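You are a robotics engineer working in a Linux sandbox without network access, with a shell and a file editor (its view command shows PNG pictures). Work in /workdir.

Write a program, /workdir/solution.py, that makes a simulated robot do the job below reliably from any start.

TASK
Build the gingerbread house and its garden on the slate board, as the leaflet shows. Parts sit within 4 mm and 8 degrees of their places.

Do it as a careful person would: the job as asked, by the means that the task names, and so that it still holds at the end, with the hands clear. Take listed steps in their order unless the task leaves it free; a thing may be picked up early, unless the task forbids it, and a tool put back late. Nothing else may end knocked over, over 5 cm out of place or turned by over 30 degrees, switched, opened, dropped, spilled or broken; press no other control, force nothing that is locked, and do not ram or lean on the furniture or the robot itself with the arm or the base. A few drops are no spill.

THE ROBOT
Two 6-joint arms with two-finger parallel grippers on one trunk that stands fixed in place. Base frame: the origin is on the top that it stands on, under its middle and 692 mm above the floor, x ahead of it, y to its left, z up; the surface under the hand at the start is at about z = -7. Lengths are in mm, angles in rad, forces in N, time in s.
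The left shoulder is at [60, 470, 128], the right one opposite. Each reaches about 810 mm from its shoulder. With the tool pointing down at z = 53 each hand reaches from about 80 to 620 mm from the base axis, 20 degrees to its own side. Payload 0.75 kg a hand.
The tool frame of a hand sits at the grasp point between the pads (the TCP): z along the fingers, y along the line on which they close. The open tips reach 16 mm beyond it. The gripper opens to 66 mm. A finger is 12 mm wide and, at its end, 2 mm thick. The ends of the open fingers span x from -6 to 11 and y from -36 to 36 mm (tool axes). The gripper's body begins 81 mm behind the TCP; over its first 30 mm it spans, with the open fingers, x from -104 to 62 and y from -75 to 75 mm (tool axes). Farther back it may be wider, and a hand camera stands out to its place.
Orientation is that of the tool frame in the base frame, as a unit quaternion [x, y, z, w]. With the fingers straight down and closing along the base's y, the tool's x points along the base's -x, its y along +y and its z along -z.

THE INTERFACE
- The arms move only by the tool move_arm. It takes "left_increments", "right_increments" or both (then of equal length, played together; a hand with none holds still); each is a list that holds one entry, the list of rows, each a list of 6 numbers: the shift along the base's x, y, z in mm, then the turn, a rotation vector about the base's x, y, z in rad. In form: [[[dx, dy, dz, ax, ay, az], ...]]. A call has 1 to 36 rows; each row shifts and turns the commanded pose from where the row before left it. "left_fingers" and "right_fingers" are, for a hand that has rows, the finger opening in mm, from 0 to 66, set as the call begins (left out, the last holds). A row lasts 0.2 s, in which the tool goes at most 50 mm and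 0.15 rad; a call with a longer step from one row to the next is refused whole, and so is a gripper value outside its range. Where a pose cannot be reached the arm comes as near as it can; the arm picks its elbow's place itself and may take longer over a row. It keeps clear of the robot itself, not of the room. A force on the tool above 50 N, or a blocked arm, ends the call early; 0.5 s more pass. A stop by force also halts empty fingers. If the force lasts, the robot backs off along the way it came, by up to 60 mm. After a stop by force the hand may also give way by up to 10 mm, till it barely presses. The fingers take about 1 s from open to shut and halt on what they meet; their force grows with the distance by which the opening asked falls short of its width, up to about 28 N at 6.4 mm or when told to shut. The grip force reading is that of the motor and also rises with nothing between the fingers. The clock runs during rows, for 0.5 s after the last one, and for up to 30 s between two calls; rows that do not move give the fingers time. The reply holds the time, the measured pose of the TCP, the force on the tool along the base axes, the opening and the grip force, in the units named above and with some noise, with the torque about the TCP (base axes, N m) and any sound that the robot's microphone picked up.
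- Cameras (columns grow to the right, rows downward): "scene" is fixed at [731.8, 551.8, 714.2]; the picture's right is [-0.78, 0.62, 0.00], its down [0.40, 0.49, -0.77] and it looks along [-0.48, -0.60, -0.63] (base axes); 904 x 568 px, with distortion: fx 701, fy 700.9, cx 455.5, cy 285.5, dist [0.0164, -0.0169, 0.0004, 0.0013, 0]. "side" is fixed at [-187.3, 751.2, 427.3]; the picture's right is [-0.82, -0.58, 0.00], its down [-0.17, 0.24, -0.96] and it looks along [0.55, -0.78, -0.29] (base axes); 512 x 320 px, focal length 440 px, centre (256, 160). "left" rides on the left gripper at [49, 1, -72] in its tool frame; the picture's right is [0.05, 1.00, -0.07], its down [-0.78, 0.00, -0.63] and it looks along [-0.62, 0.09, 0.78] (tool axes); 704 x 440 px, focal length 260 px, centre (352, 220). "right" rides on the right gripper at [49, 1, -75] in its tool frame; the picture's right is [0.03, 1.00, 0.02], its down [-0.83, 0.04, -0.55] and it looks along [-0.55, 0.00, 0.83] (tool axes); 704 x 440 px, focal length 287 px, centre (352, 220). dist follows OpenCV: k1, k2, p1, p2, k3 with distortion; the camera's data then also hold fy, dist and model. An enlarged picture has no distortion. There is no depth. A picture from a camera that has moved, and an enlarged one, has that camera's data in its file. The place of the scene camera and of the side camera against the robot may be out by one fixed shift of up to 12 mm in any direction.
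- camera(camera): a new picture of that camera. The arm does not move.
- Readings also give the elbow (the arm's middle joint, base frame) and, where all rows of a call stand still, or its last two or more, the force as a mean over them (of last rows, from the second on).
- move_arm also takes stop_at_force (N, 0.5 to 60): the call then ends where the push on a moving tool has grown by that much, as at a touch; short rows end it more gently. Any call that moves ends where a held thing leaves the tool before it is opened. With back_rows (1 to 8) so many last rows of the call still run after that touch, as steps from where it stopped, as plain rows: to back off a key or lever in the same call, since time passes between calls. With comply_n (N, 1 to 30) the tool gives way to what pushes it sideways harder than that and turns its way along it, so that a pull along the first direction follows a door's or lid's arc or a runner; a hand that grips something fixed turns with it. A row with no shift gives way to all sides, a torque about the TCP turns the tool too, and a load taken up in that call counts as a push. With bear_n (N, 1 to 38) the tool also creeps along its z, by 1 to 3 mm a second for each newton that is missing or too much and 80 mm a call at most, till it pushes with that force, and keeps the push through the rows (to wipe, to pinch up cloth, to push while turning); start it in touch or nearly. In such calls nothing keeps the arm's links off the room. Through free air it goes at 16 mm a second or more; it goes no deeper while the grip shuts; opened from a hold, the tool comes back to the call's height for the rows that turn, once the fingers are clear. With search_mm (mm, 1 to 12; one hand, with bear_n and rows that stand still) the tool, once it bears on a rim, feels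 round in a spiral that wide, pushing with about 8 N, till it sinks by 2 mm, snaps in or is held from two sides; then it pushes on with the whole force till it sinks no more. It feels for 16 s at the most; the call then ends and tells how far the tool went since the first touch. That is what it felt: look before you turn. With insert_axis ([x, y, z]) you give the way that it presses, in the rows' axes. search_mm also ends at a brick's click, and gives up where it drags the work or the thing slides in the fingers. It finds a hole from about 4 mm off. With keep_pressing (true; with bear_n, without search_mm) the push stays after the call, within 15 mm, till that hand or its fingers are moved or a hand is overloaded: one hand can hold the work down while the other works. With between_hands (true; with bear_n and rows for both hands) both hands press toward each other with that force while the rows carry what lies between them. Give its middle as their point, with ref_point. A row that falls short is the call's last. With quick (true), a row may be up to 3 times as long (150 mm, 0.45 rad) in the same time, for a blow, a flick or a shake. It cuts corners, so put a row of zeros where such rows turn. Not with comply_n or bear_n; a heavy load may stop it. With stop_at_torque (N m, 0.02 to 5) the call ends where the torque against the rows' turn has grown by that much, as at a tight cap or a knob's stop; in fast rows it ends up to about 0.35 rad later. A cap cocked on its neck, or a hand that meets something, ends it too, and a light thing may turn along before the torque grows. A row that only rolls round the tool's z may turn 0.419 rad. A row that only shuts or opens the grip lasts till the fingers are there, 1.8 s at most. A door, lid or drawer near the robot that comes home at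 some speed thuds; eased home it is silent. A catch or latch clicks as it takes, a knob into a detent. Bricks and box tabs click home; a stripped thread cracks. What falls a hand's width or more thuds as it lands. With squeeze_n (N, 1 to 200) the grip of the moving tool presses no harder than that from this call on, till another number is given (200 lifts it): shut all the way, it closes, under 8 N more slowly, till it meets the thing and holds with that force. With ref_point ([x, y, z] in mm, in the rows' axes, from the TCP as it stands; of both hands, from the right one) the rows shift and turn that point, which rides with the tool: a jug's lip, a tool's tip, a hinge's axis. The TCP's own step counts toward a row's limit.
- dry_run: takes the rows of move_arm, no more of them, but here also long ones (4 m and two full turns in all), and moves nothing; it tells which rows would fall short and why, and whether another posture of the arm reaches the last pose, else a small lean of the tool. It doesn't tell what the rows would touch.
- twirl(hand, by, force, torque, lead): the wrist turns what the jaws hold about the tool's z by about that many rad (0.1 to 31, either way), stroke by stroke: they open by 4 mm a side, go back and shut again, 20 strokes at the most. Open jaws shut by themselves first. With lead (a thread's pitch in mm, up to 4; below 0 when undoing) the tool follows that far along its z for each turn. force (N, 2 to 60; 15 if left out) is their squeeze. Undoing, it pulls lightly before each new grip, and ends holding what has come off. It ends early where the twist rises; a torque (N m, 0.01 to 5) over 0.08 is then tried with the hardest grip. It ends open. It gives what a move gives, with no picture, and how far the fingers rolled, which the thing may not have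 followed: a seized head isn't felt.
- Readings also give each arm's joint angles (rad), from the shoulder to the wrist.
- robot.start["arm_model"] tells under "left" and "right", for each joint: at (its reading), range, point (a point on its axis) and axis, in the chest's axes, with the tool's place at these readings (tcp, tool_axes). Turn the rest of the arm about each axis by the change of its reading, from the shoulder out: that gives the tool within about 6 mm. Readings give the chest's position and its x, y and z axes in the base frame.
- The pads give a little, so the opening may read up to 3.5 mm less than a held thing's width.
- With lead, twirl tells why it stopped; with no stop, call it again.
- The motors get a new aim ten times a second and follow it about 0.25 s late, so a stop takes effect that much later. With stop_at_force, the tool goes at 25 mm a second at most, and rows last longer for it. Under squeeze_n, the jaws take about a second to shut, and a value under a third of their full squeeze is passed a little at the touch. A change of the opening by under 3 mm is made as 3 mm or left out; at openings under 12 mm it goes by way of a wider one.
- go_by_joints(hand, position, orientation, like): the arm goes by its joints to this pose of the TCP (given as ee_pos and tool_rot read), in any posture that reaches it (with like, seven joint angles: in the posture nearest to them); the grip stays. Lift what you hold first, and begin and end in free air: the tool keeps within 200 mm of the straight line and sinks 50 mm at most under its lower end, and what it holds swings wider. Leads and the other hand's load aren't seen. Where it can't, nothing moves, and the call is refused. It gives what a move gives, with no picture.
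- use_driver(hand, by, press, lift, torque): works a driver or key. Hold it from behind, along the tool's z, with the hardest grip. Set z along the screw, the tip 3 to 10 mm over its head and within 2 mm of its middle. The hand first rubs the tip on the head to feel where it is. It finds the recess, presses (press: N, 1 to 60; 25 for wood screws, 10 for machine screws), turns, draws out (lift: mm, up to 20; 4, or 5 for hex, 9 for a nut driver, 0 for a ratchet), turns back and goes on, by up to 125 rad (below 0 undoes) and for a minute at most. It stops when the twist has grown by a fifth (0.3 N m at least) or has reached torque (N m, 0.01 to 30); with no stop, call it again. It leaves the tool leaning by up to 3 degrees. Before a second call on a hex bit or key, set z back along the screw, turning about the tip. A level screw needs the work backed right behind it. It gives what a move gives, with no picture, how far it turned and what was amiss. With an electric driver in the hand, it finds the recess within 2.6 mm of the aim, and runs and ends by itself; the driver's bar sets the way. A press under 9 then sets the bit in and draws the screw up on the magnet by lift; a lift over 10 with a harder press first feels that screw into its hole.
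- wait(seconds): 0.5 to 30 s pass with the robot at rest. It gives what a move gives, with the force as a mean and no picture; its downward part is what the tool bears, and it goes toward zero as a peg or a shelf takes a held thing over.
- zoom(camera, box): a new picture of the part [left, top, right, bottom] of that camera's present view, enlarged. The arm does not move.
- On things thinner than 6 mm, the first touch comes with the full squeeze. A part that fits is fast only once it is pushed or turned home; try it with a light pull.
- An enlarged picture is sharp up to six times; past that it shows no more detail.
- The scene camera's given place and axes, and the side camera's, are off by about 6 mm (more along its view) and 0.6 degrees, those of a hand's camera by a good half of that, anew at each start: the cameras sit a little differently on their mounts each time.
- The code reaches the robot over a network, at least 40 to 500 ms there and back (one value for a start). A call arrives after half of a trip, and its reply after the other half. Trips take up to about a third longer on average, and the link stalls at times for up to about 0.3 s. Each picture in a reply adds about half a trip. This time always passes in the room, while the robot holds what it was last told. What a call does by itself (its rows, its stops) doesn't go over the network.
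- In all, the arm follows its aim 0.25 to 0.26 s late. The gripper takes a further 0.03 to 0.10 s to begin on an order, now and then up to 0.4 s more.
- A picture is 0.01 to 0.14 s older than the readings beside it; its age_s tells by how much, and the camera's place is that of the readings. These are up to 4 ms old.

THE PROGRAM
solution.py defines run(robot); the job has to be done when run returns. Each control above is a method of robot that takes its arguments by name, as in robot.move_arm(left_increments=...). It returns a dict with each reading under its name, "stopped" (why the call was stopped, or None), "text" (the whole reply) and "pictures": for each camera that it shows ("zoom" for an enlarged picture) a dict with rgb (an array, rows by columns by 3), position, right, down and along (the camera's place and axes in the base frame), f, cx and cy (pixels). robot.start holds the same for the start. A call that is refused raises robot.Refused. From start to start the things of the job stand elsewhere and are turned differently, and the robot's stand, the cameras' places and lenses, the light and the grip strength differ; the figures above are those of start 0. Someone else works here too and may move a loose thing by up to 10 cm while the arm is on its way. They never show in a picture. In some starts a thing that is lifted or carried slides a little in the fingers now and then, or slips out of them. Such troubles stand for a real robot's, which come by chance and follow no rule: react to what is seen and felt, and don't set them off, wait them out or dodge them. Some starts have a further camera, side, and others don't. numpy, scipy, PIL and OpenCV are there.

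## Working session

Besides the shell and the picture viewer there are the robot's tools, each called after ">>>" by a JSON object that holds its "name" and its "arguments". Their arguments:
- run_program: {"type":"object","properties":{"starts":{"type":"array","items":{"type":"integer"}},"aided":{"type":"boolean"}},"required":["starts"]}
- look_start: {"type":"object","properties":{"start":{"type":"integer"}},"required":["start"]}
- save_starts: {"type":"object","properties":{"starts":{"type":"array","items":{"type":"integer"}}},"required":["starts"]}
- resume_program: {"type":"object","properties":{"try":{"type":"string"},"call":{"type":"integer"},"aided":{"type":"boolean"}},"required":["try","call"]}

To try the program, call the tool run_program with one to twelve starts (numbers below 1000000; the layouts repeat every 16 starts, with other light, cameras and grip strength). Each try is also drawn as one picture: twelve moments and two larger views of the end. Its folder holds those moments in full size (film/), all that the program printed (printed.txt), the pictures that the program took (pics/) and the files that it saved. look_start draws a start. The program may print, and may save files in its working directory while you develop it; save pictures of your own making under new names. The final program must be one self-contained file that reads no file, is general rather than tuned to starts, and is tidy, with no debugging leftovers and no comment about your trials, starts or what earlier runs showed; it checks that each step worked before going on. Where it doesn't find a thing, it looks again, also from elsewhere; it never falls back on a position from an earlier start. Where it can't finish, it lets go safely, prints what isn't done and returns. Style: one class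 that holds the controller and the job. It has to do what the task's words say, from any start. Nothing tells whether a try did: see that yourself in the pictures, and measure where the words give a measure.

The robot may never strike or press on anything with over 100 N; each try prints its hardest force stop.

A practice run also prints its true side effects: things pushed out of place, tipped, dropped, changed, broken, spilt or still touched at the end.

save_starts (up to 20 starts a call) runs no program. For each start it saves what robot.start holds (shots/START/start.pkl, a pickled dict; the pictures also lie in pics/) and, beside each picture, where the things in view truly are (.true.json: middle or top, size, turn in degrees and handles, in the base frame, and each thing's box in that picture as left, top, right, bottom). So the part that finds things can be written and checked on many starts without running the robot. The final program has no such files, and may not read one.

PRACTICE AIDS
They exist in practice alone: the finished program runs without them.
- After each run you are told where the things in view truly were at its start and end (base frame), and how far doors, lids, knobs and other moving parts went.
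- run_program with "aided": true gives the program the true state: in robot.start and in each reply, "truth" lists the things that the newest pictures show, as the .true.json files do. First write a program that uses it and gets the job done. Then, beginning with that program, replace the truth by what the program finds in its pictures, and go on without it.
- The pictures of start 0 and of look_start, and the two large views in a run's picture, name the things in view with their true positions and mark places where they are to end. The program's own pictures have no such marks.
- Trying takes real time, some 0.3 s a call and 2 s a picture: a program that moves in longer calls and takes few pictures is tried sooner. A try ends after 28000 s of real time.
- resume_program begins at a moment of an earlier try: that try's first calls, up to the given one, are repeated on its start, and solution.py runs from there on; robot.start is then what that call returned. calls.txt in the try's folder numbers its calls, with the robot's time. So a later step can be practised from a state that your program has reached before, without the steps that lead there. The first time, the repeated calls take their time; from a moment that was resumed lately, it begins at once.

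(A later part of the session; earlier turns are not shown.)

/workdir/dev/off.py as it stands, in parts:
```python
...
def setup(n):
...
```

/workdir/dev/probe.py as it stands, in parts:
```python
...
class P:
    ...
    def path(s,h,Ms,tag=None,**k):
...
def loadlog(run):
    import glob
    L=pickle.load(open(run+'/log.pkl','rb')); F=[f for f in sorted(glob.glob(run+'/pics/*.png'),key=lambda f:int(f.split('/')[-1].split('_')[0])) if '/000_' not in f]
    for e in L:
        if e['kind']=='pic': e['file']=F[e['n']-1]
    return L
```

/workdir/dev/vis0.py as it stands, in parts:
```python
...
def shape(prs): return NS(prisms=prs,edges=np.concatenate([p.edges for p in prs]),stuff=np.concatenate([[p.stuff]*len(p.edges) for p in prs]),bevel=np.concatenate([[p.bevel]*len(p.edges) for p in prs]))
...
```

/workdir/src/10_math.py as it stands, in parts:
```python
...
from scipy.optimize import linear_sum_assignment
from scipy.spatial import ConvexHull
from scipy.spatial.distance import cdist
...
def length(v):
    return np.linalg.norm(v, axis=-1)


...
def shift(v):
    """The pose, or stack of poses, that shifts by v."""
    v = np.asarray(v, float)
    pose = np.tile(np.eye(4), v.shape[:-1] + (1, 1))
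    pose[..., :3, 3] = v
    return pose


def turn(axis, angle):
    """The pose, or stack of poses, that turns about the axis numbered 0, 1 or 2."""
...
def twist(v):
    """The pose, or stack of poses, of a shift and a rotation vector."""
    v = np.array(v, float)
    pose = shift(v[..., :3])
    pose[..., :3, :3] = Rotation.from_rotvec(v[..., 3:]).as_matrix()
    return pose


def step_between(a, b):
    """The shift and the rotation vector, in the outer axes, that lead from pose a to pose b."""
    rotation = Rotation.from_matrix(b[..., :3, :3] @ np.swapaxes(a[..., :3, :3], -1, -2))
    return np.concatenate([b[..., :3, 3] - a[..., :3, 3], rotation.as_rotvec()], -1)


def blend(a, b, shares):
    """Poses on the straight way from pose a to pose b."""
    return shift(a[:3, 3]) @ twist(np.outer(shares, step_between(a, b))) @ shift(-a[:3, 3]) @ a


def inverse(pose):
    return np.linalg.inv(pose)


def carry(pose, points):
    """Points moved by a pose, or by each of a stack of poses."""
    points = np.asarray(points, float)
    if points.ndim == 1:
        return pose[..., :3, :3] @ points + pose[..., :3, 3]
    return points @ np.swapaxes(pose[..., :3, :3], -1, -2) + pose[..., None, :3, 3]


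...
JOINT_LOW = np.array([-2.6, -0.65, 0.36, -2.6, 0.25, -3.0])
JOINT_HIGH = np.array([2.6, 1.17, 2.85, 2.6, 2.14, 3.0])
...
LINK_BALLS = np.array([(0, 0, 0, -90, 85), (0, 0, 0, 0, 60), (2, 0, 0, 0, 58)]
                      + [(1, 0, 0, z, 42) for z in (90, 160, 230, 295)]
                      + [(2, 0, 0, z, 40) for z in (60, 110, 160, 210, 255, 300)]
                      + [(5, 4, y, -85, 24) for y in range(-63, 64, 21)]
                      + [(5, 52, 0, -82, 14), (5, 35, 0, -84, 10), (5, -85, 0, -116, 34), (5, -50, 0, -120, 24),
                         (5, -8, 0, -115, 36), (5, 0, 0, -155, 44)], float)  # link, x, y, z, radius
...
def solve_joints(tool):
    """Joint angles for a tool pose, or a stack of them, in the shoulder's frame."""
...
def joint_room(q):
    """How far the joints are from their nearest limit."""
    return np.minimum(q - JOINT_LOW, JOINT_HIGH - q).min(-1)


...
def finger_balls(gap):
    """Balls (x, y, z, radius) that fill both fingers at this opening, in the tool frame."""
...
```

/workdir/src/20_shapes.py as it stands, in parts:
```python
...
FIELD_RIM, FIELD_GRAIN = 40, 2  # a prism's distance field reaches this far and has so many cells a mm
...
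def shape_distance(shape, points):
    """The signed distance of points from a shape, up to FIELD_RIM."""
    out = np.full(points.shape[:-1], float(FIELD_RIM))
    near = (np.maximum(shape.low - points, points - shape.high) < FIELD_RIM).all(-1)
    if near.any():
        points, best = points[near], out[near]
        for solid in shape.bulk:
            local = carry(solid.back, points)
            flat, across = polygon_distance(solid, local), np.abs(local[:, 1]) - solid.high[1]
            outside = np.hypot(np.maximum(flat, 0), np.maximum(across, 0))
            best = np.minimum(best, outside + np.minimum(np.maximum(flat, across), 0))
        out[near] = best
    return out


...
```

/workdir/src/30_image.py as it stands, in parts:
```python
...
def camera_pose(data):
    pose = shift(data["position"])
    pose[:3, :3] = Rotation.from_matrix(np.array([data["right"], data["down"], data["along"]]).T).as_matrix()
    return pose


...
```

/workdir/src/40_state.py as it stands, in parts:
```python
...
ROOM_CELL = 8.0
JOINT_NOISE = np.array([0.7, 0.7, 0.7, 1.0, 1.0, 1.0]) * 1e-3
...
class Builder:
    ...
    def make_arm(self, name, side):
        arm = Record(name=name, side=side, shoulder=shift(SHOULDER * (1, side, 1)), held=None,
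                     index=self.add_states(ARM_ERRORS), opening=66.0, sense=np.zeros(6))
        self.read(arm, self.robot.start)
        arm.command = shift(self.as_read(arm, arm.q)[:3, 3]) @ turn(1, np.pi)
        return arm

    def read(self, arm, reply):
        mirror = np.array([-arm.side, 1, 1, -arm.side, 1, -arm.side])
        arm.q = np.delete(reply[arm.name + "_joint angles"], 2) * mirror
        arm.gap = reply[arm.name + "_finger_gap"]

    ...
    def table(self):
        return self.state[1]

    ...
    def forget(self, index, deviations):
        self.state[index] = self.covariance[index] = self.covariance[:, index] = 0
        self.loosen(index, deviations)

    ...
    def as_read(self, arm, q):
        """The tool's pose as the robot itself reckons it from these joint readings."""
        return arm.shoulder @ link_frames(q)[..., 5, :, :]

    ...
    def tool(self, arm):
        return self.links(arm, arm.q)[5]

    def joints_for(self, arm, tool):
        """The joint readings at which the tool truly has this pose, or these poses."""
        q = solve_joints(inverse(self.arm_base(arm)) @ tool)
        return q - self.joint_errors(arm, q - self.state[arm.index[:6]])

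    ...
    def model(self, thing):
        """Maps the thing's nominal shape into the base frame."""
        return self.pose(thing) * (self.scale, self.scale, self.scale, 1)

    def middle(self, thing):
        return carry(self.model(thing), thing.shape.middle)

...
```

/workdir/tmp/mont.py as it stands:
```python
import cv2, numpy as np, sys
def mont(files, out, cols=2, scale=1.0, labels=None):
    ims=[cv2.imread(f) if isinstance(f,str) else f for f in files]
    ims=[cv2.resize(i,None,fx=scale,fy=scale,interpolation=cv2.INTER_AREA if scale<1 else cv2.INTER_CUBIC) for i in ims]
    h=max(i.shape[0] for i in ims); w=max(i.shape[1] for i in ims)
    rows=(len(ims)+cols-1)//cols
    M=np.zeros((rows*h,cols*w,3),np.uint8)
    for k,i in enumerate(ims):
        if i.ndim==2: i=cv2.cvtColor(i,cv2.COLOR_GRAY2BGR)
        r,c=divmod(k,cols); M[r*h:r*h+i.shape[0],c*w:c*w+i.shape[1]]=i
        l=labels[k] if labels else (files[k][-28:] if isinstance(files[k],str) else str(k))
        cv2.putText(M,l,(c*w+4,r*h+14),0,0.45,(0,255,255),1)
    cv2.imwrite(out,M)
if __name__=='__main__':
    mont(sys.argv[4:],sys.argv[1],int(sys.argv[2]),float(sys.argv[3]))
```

```bash
cd /workdir && python3 - <<'E'
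import sys; sys.path[:0]=['dev']
from off import *
np.set_printoptions(precision=2,suppress=True,linewidth=200)
b,P,_=setup(96); L=probe.loadlog('runs/009_start96'); n=0
for e in L:
    if e['kind']=='pic' and e['cam']!='scene':
        c=b.cameras[e['cam']]; b.read(c.arm,e['r'])
        q=solve_joints(inverse(c.arm.shoulder)@camera_pose(e['pic'])@inverse(c.mount))
        n+=1
        if n<12: print(e['cam'],(q-c.arm.q)*1e3,(q/(2*np.pi/4096)+.5)%1-.5)
print(e['pic'])
L=probe.loadlog('runs/005_start11')
pr=None
for e in L:
    if e['kind']=='move':
        h=e['hand']; a=b.arms[h=='right']; b.read(a,e['r']); c=solve_joints(inverse(a.shoulder)@e['cmd'][h])
        if pr is not None and pr[0]==h and np.abs(c-pr[1]).max()<1e-6: print('still',h,(a.q-pr[2])*1e3)
        pr=(h,c,a.q)
E
```

```text
left [ 0.53 -1.84  0.24  3.55 -0.61  2.35] [-0.35 -0.07  0.14  0.29 -0.09  0.41]
left [ 0.58 -1.83  0.23  3.49 -0.59  2.49] [-0.32 -0.06  0.14  0.25 -0.08  0.5 ]
right [-1.19 -4.19  4.16 -0.9  -3.53 -4.47] [-0.12  0.4   0.35 -0.47 -0.3   0.34]
right [-1.2  -4.19  4.17 -0.89 -3.54 -4.48] [-0.13  0.4   0.36 -0.46 -0.31  0.33]
left [-0.63 -1.18  0.69  1.12 -2.64  0.97] [-0.09  0.43 -0.16  0.15  0.    0.12]
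left [-0.6  -1.19  0.74  1.02 -2.69  1.02] [-0.07  0.42 -0.12  0.09 -0.03  0.15]
right [-2.37 -0.79  0.07 -0.17 -2.27 -3.94] [-0.26  0.38 -0.3  -0.14  0.29 -0.49]
right [-2.37 -0.79  0.07 -0.17 -2.27 -3.94] [-0.26  0.38 -0.3  -0.14  0.29 -0.49]
left [-1.48  0.09 -0.76  0.94 -0.52 -0.27] [ 0.12 -0.15  0.09  0.43 -0.22 -0.23]
left [-1.5   0.12 -0.79  0.98 -0.47 -0.23] [ 0.11 -0.13  0.08  0.46 -0.18 -0.2 ]
right [-0.97  0.7  -1.93 -0.81 -0.97 -1.04] [-0.03 -0.1   0.29 -0.05 -0.08  0.02]
{'position': array([ -96. ,  775.2, 1110. ]), 'right': array([-0.93, -0.37,  0.  ]), 'down': array([-0.27,  0.7 , -0.66]), 'along': array([ 0.24, -0.61, -0.75]), 'f': 751.5, 'cx': 461.4, 'cy': 278.4, 'age_s': 0.038}
still left [ 1.  2. -2. -1.  2.  0.]
still left [ 0.  0. -5. -2. -2.  1.]
still left [ 0. -4.  8.  0. -4.  0.]
still left [-1.  2. -3.  5.  2. -3.]
still left [ 7. 38.  5.  2. 10. 12.]
still left [ 0.  6. -5. -2.  2. -2.]
still left [-2.  0. -4.  0.  0.  2.]
still left [-2.  0. 11.  2. -2. -3.]
still right [-1.  0. -5.  2. -1. -7.]
still right [ 0. -2.  4.  0. -4.  4.]
still right [ 1.  0. -2. -2.  4.  3.]
still right [ 0.  0. -2.  0.  0. -3.]
still right [ 6. 46. 11.  5. 12.  5.]
still right [-2.  0.  0.  0. -2. -2.]
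still right [ 2.  0. -2. -1.  0.  4.]
still right [ 0.  2. -4.  0.  2.  2.]
```

```bash
cd /workdir && python3 - <<'E'
import re
def sub(f,a,b):
    s=open(f).read(); assert a in s,(f,a); open(f,'w').write(s.replace(a,b,1))
sub('src/10_math.py','''    """How far the joints are from their nearest limit."""
    return np.minimum(q - JOINT_LOW, JOINT_HIGH - q).min(-1)''','''    """How far the joints are from their nearest limit, or the gripper's housing from the forearm."""
    housing = JOINT_HIGH[4] - 0.36 * np.clip((np.abs(q[..., 5]) - 1.8) / 0.7, 0, 1) - q[..., 4]
    return np.minimum(np.minimum(q - JOINT_LOW, JOINT_HIGH - q).min(-1), housing)''')
sub('src/10_math.py','from scipy.spatial import ConvexHull','from scipy.sparse.csgraph import dijkstra\nfrom scipy.spatial import ConvexHull')
sub('src/10_math.py','''    v = np.array(v, float)
    pose = shift(v[..., :3])
    pose[..., :3, :3] = Rotation.from_rotvec(v[..., 3:]).as_matrix()''','''    v = np.array(v, float)
    pose = shift(v[..., :3])
    pose[..., :3, :3] = Rotation.from_rotvec(v[..., 3:]).as_matrix()''')
sub('src/20_shapes.py','''    """The signed distance of points from a shape, up to FIELD_RIM."""
    out = np.full(points.shape[:-1], float(FIELD_RIM))
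    near = (np.maximum(shape.low - points, points - shape.high) < FIELD_RIM).all(-1)
    if near.any():
        points, best = points[near], out[near]''','''    """The signed distance of points from a shape; from afar, that from its box."""
    out = length(np.maximum(np.maximum(shape.low - points, points - shape.high), 0))
    near = out < FIELD_RIM
    if near.any():
        points, best = points[near], np.inf''')
sub('src/40_state.py','opening=66.0, sense=np.zeros(6))','sense=np.zeros(6), claim=np.zeros((0, 6)))')
E
cat > src/70_move.py <<'E'

    # ------------------------------------------------------------------------------------------ moving

    def rows_for(self, arm, way):
        """The rows that lead through these joint readings. They keep the present lag of the joints behind
        their command, and take up the slack of each joint that turns back."""
        lead = solve_joints(inverse(arm.shoulder) @ arm.command) - arm.q - arm.sense * SLACK
        rows = []
        for before, q in zip([arm.q, *way], way):
            arm.sense = np.clip(arm.sense + (q - before) / 0.0015, -1, 1)
            aim = self.as_read(arm, q + lead + arm.sense * SLACK)
            row = step_between(arm.command, aim)
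            count = int(max(length(row[:3]) / 49, length(row[3:]) / 0.149)) + 1
            rows += [row / count] * count
            arm.command = aim
        return np.array(rows)

    def play(self, moves, **options):
        """Runs the rows of one arm or of both together. Raises RuntimeError if an arm was stopped."""
        count = max(len(rows) for _, rows in moves)
        for first in range(0, count, 36):
            increments = {arm.name + "_increments": [np.pad(rows, ((0, count - len(rows)), (0, 0)))[first:first + 36].tolist()]
                          for arm, rows in moves}
            reply = self.robot.move_arm(**increments, **options)
            for arm in self.arms:
                self.read(arm, reply)
            halted = reply["stopped"] or "out of reach" in reply["text"]
            for arm, _ in moves:
                self.forget(arm.index[24:], JOINT_NOISE)
                if halted:
                    arm.command, arm.sense = self.as_read(arm, arm.q), np.zeros(6)
            if halted:
                raise RuntimeError("an arm was stopped: %s" % (reply["stopped"] or "out of reach"))

    def set_fingers(self, arm, opening):
        self.play([(arm, np.zeros((1, 6)))], squeeze_n=SQUEEZE, **{arm.name + "_fingers": opening})

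    def paced(self, arm, nodes, pace=42.0):
        """Joint readings along straight lines through the nodes, a row apart, with a soft start and end."""
        fine = np.concatenate([np.linspace(a, b, 40) for a, b in zip([arm.q, *nodes], nodes)])
        poses = self.as_read(arm, fine)
        steps = step_between(poses[:-1], poses[1:])
        gone = np.r_[0, np.cumsum(np.maximum(length(steps[:, :3]) / pace, length(steps[:, 3:]) / 0.145) + 1e-9)]
        ramp = np.arange(1, int(gone[-1]) + 4) / 3
        marks = np.cumsum(np.minimum(np.minimum(ramp, ramp[::-1]), 1))
        return np.stack([np.interp(marks / marks[-1] * gone[-1], gone, joint) for joint in fine.T], -1)

    def steer(self, arm, tool, pace=6.0):
        """Moves the tool straight towards this true pose; gives what is left of the way."""
        start = self.tool(arm)
        step = step_between(start, tool)
        count = int(max(length(step[:3]) / pace, length(step[3:]) / 0.08)) + 1
        way = self.joints_for(arm, blend(start, tool, np.arange(count + 1) / count))
        self.play([(arm, self.rows_for(arm, way[1:] + arm.q - way[0]))])
        return step_between(self.tool(arm), tool)

    def settle(self, arm, tool, tolerance, tries=4):
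        """Steers the tool until it is within the tolerances along its own x, y and z."""
        for _ in range(tries):
            left = step_between(self.tool(arm), tool)
            if (np.abs(left[:3] @ tool[:3, :3]) < tolerance).all() and length(left[3:]) < 0.015:
                break
            self.steer(arm, tool)

    # --------------------------------------------------------------------------------------- clearances

    def hand_balls(self, gap, part=None, seat=None):
        """Balls that fill the fingers, and outline the part that they hold at this seat."""
        balls = finger_balls(gap)
        if part is None:
            return balls
        rim = carry(seat, part.shape.rim[:, :3] * self.scale)
        load = np.concatenate([rim, np.broadcast_to(part.shape.rim[:, 3:], rim.shape[:-1] + (1,))], -1)
        return np.concatenate([np.broadcast_to(balls, rim.shape[:-2] + balls.shape), load], -2)

    def body(self, arm, q, hand=None):
        """The centres and radii of balls that fill the arm at these joint readings; its hand is as it is
        now unless other balls are given for it."""
        if hand is None:
            hand = self.hand_balls(arm.gap, arm.held, arm.held and inverse(self.tool(arm)) @ self.pose(arm.held))
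        links = self.links(arm, q)
        frames = links[:, LINK_BALLS[:, 0].astype(int)]
        centres = (frames[..., :3, :3] @ LINK_BALLS[:, 1:4, None])[..., 0] + frames[..., :3, 3]
        radii = np.r_[LINK_BALLS[:, 4] + 3, hand.reshape(-1, *hand.shape[-2:])[0, :, 3]]
        return np.concatenate([centres, carry(links[:, 5], hand[..., :3])], 1), radii

    def clearance(self, arm, q, hand=None, spared=(), alone=False):
        """How far the arm keeps from everything but the spared things, at each of these joint readings.
        Unless it is alone, that includes the other arm and the postures which that arm has claimed."""
        centres, radii = self.body(arm, q, hand)
        moving, sizes = centres[:, ROOT_BALLS:], radii[ROOT_BALLS:]
        own = length(centres[:, :ROOT_BALLS, None] - centres[:, None, ARM_BALLS:]) - radii[:ROOT_BALLS, None]
        cells = ((moving - np.r_[MAP_LOW - ROOM_CELL / 2, self.table]) / ROOM_CELL).astype(int)
        cells = np.clip(cells, 0, np.array(self.room.shape) - 1)
        free = np.minimum(moving[..., 2] - self.table, self.room[cells[..., 0], cells[..., 1], cells[..., 2]])
        free[:, ARM_BALLS - ROOT_BALLS:] = np.minimum(free[:, ARM_BALLS - ROOT_BALLS:], own.min(1))
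        for thing in self.things:
            if thing.arm is None and not any(thing is other for other in spared):
                near = length(moving - self.middle(thing)) - sizes < length(thing.shape.high - thing.shape.middle) + 50
                local = carry(inverse(self.model(thing)), moving[near])
                free[near] = np.minimum(free[near], shape_distance(thing.shape, local) * self.scale)
        if not alone:
            other = self.other(arm)
            stands, widths = self.body(other, np.r_[[other.q], other.claim])
            for stand in stands:
                apart = (cdist(moving.reshape(-1, 3), stand) - widths).min(1)
                free = np.minimum(free, apart.reshape(free.shape))
        return np.minimum((free - sizes).min(1), 45)

    def high_postures(self, arm, count):
        """Random joint readings with the hand well above the table."""
        places = self.random.uniform((150, -120, 190), (480, 520, 360), (count, 3)) * (1, arm.side, 1)
        outward = np.arctan2(places[:, 1] - arm.shoulder[1, 3], places[:, 0] - arm.shoulder[0, 3])
        lean, roll = self.random.uniform((0, -2.6), (1.0, 2.6), (count, 2)).T
        q = self.joints_for(arm, shift(places) @ turn(2, outward) @ turn(1, np.pi - lean) @ turn(2, roll))
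        return q[joint_room(q) > 0.05]

    def route(self, arm, goal, alone=False):
        """The corners of a clear path to these joint readings, or None."""
        ends = np.array([arm.q, goal])
        tools = self.links(arm, ends)[:, 5]
        near = [shift(up * Z) @ tools @ shift(-back * Z) for up in (0, 30, 70, 120, 180) for back in (0, 40, 90)][1:]
        near = np.r_[self.joints_for(arm, np.concatenate(near)), ends - (0, 0.2, 0, 0, 0, 0), ends - (0, 0.4, 0, 0, 0, 0)]
        far = self.high_postures(arm, 40)
        far[::2, 5] = ends[:, 5].mean()
        nodes = np.r_[ends, near[joint_room(near) > 0], far[joint_room(far) > 0]]
        free = self.clearance(arm, nodes, alone=alone)
        kept = (free > min(free[:2].min() + 2, BERTH)) | (np.arange(len(nodes)) < 2)
        nodes, free = nodes[kept], free[kept]
        spans = cdist(nodes * JOINT_REACH, nodes * JOINT_REACH)
        costs, checked = spans + 25, set()
        for _ in range(150):
            before = dijkstra(costs, indices=0, return_predecessors=True)[1]
            if before[1] < 0:
                break
            path = [1]
            while path[0]:
                path.insert(0, before[path[0]])
            for a, b in set(zip(path, path[1:])) - checked:
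                shares = np.linspace(0, 1, int(spans[a, b] / 12) + 3)
                way = nodes[a] + np.outer(shares, nodes[b] - nodes[a])
                needed = np.minimum(free[a] + 0.06 * spans[a, b] * shares, free[b] + 0.06 * spans[a, b] * shares[::-1])
                if joint_room(way).min() < min(0, joint_room(ends).min()) or (
                        self.clearance(arm, way, alone=alone) < np.minimum(0.75 * needed - 1, BERTH))[1:-1].any():
                    costs[a, b] = costs[b, a] = np.inf
                    break
                checked.add((a, b))
            else:
                return nodes[path[1:]]
        return None

    def travel(self, arm, goal, **options):
        """Takes the arm to these joint readings; the other arm makes way if it has to."""
        nodes = self.route(arm, goal) if self.clearance(arm, goal[None]) > self.clearance(arm, goal[None], alone=True) - 15 else None
        if nodes is None:
            nodes = self.route(arm, goal, alone=True)
            if nodes is None:
                raise RuntimeError("no clear way for the %s arm" % arm.name)
            self.make_way(self.other(arm), self.paced(arm, nodes)[::-2])
        self.play([(arm, self.rows_for(arm, self.paced(arm, nodes)))], **options)

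    def make_way(self, arm, postures):
        """Moves the arm clear of these postures of the other one."""
        other = self.other(arm)
        claim, other.claim = other.claim, np.r_[other.claim, postures]
        spots = np.r_[[arm.q], self.high_postures(arm, 200)]
        costs = length((spots - arm.q) * JOINT_REACH) - 30 * self.clearance(arm, spots)
        other.claim = claim[:0]
        nodes = next((nodes for nodes in (self.route(arm, spot) for spot in spots[np.argsort(costs)[:4]])
                      if nodes is not None), None)
        other.claim = claim
        if nodes is None:
            raise RuntimeError("the %s arm can't make way" % arm.name)
        if length(nodes[-1] - arm.q):
            self.play([(arm, self.rows_for(arm, self.paced(arm, nodes)))])
E
```

```text
(no output)
```

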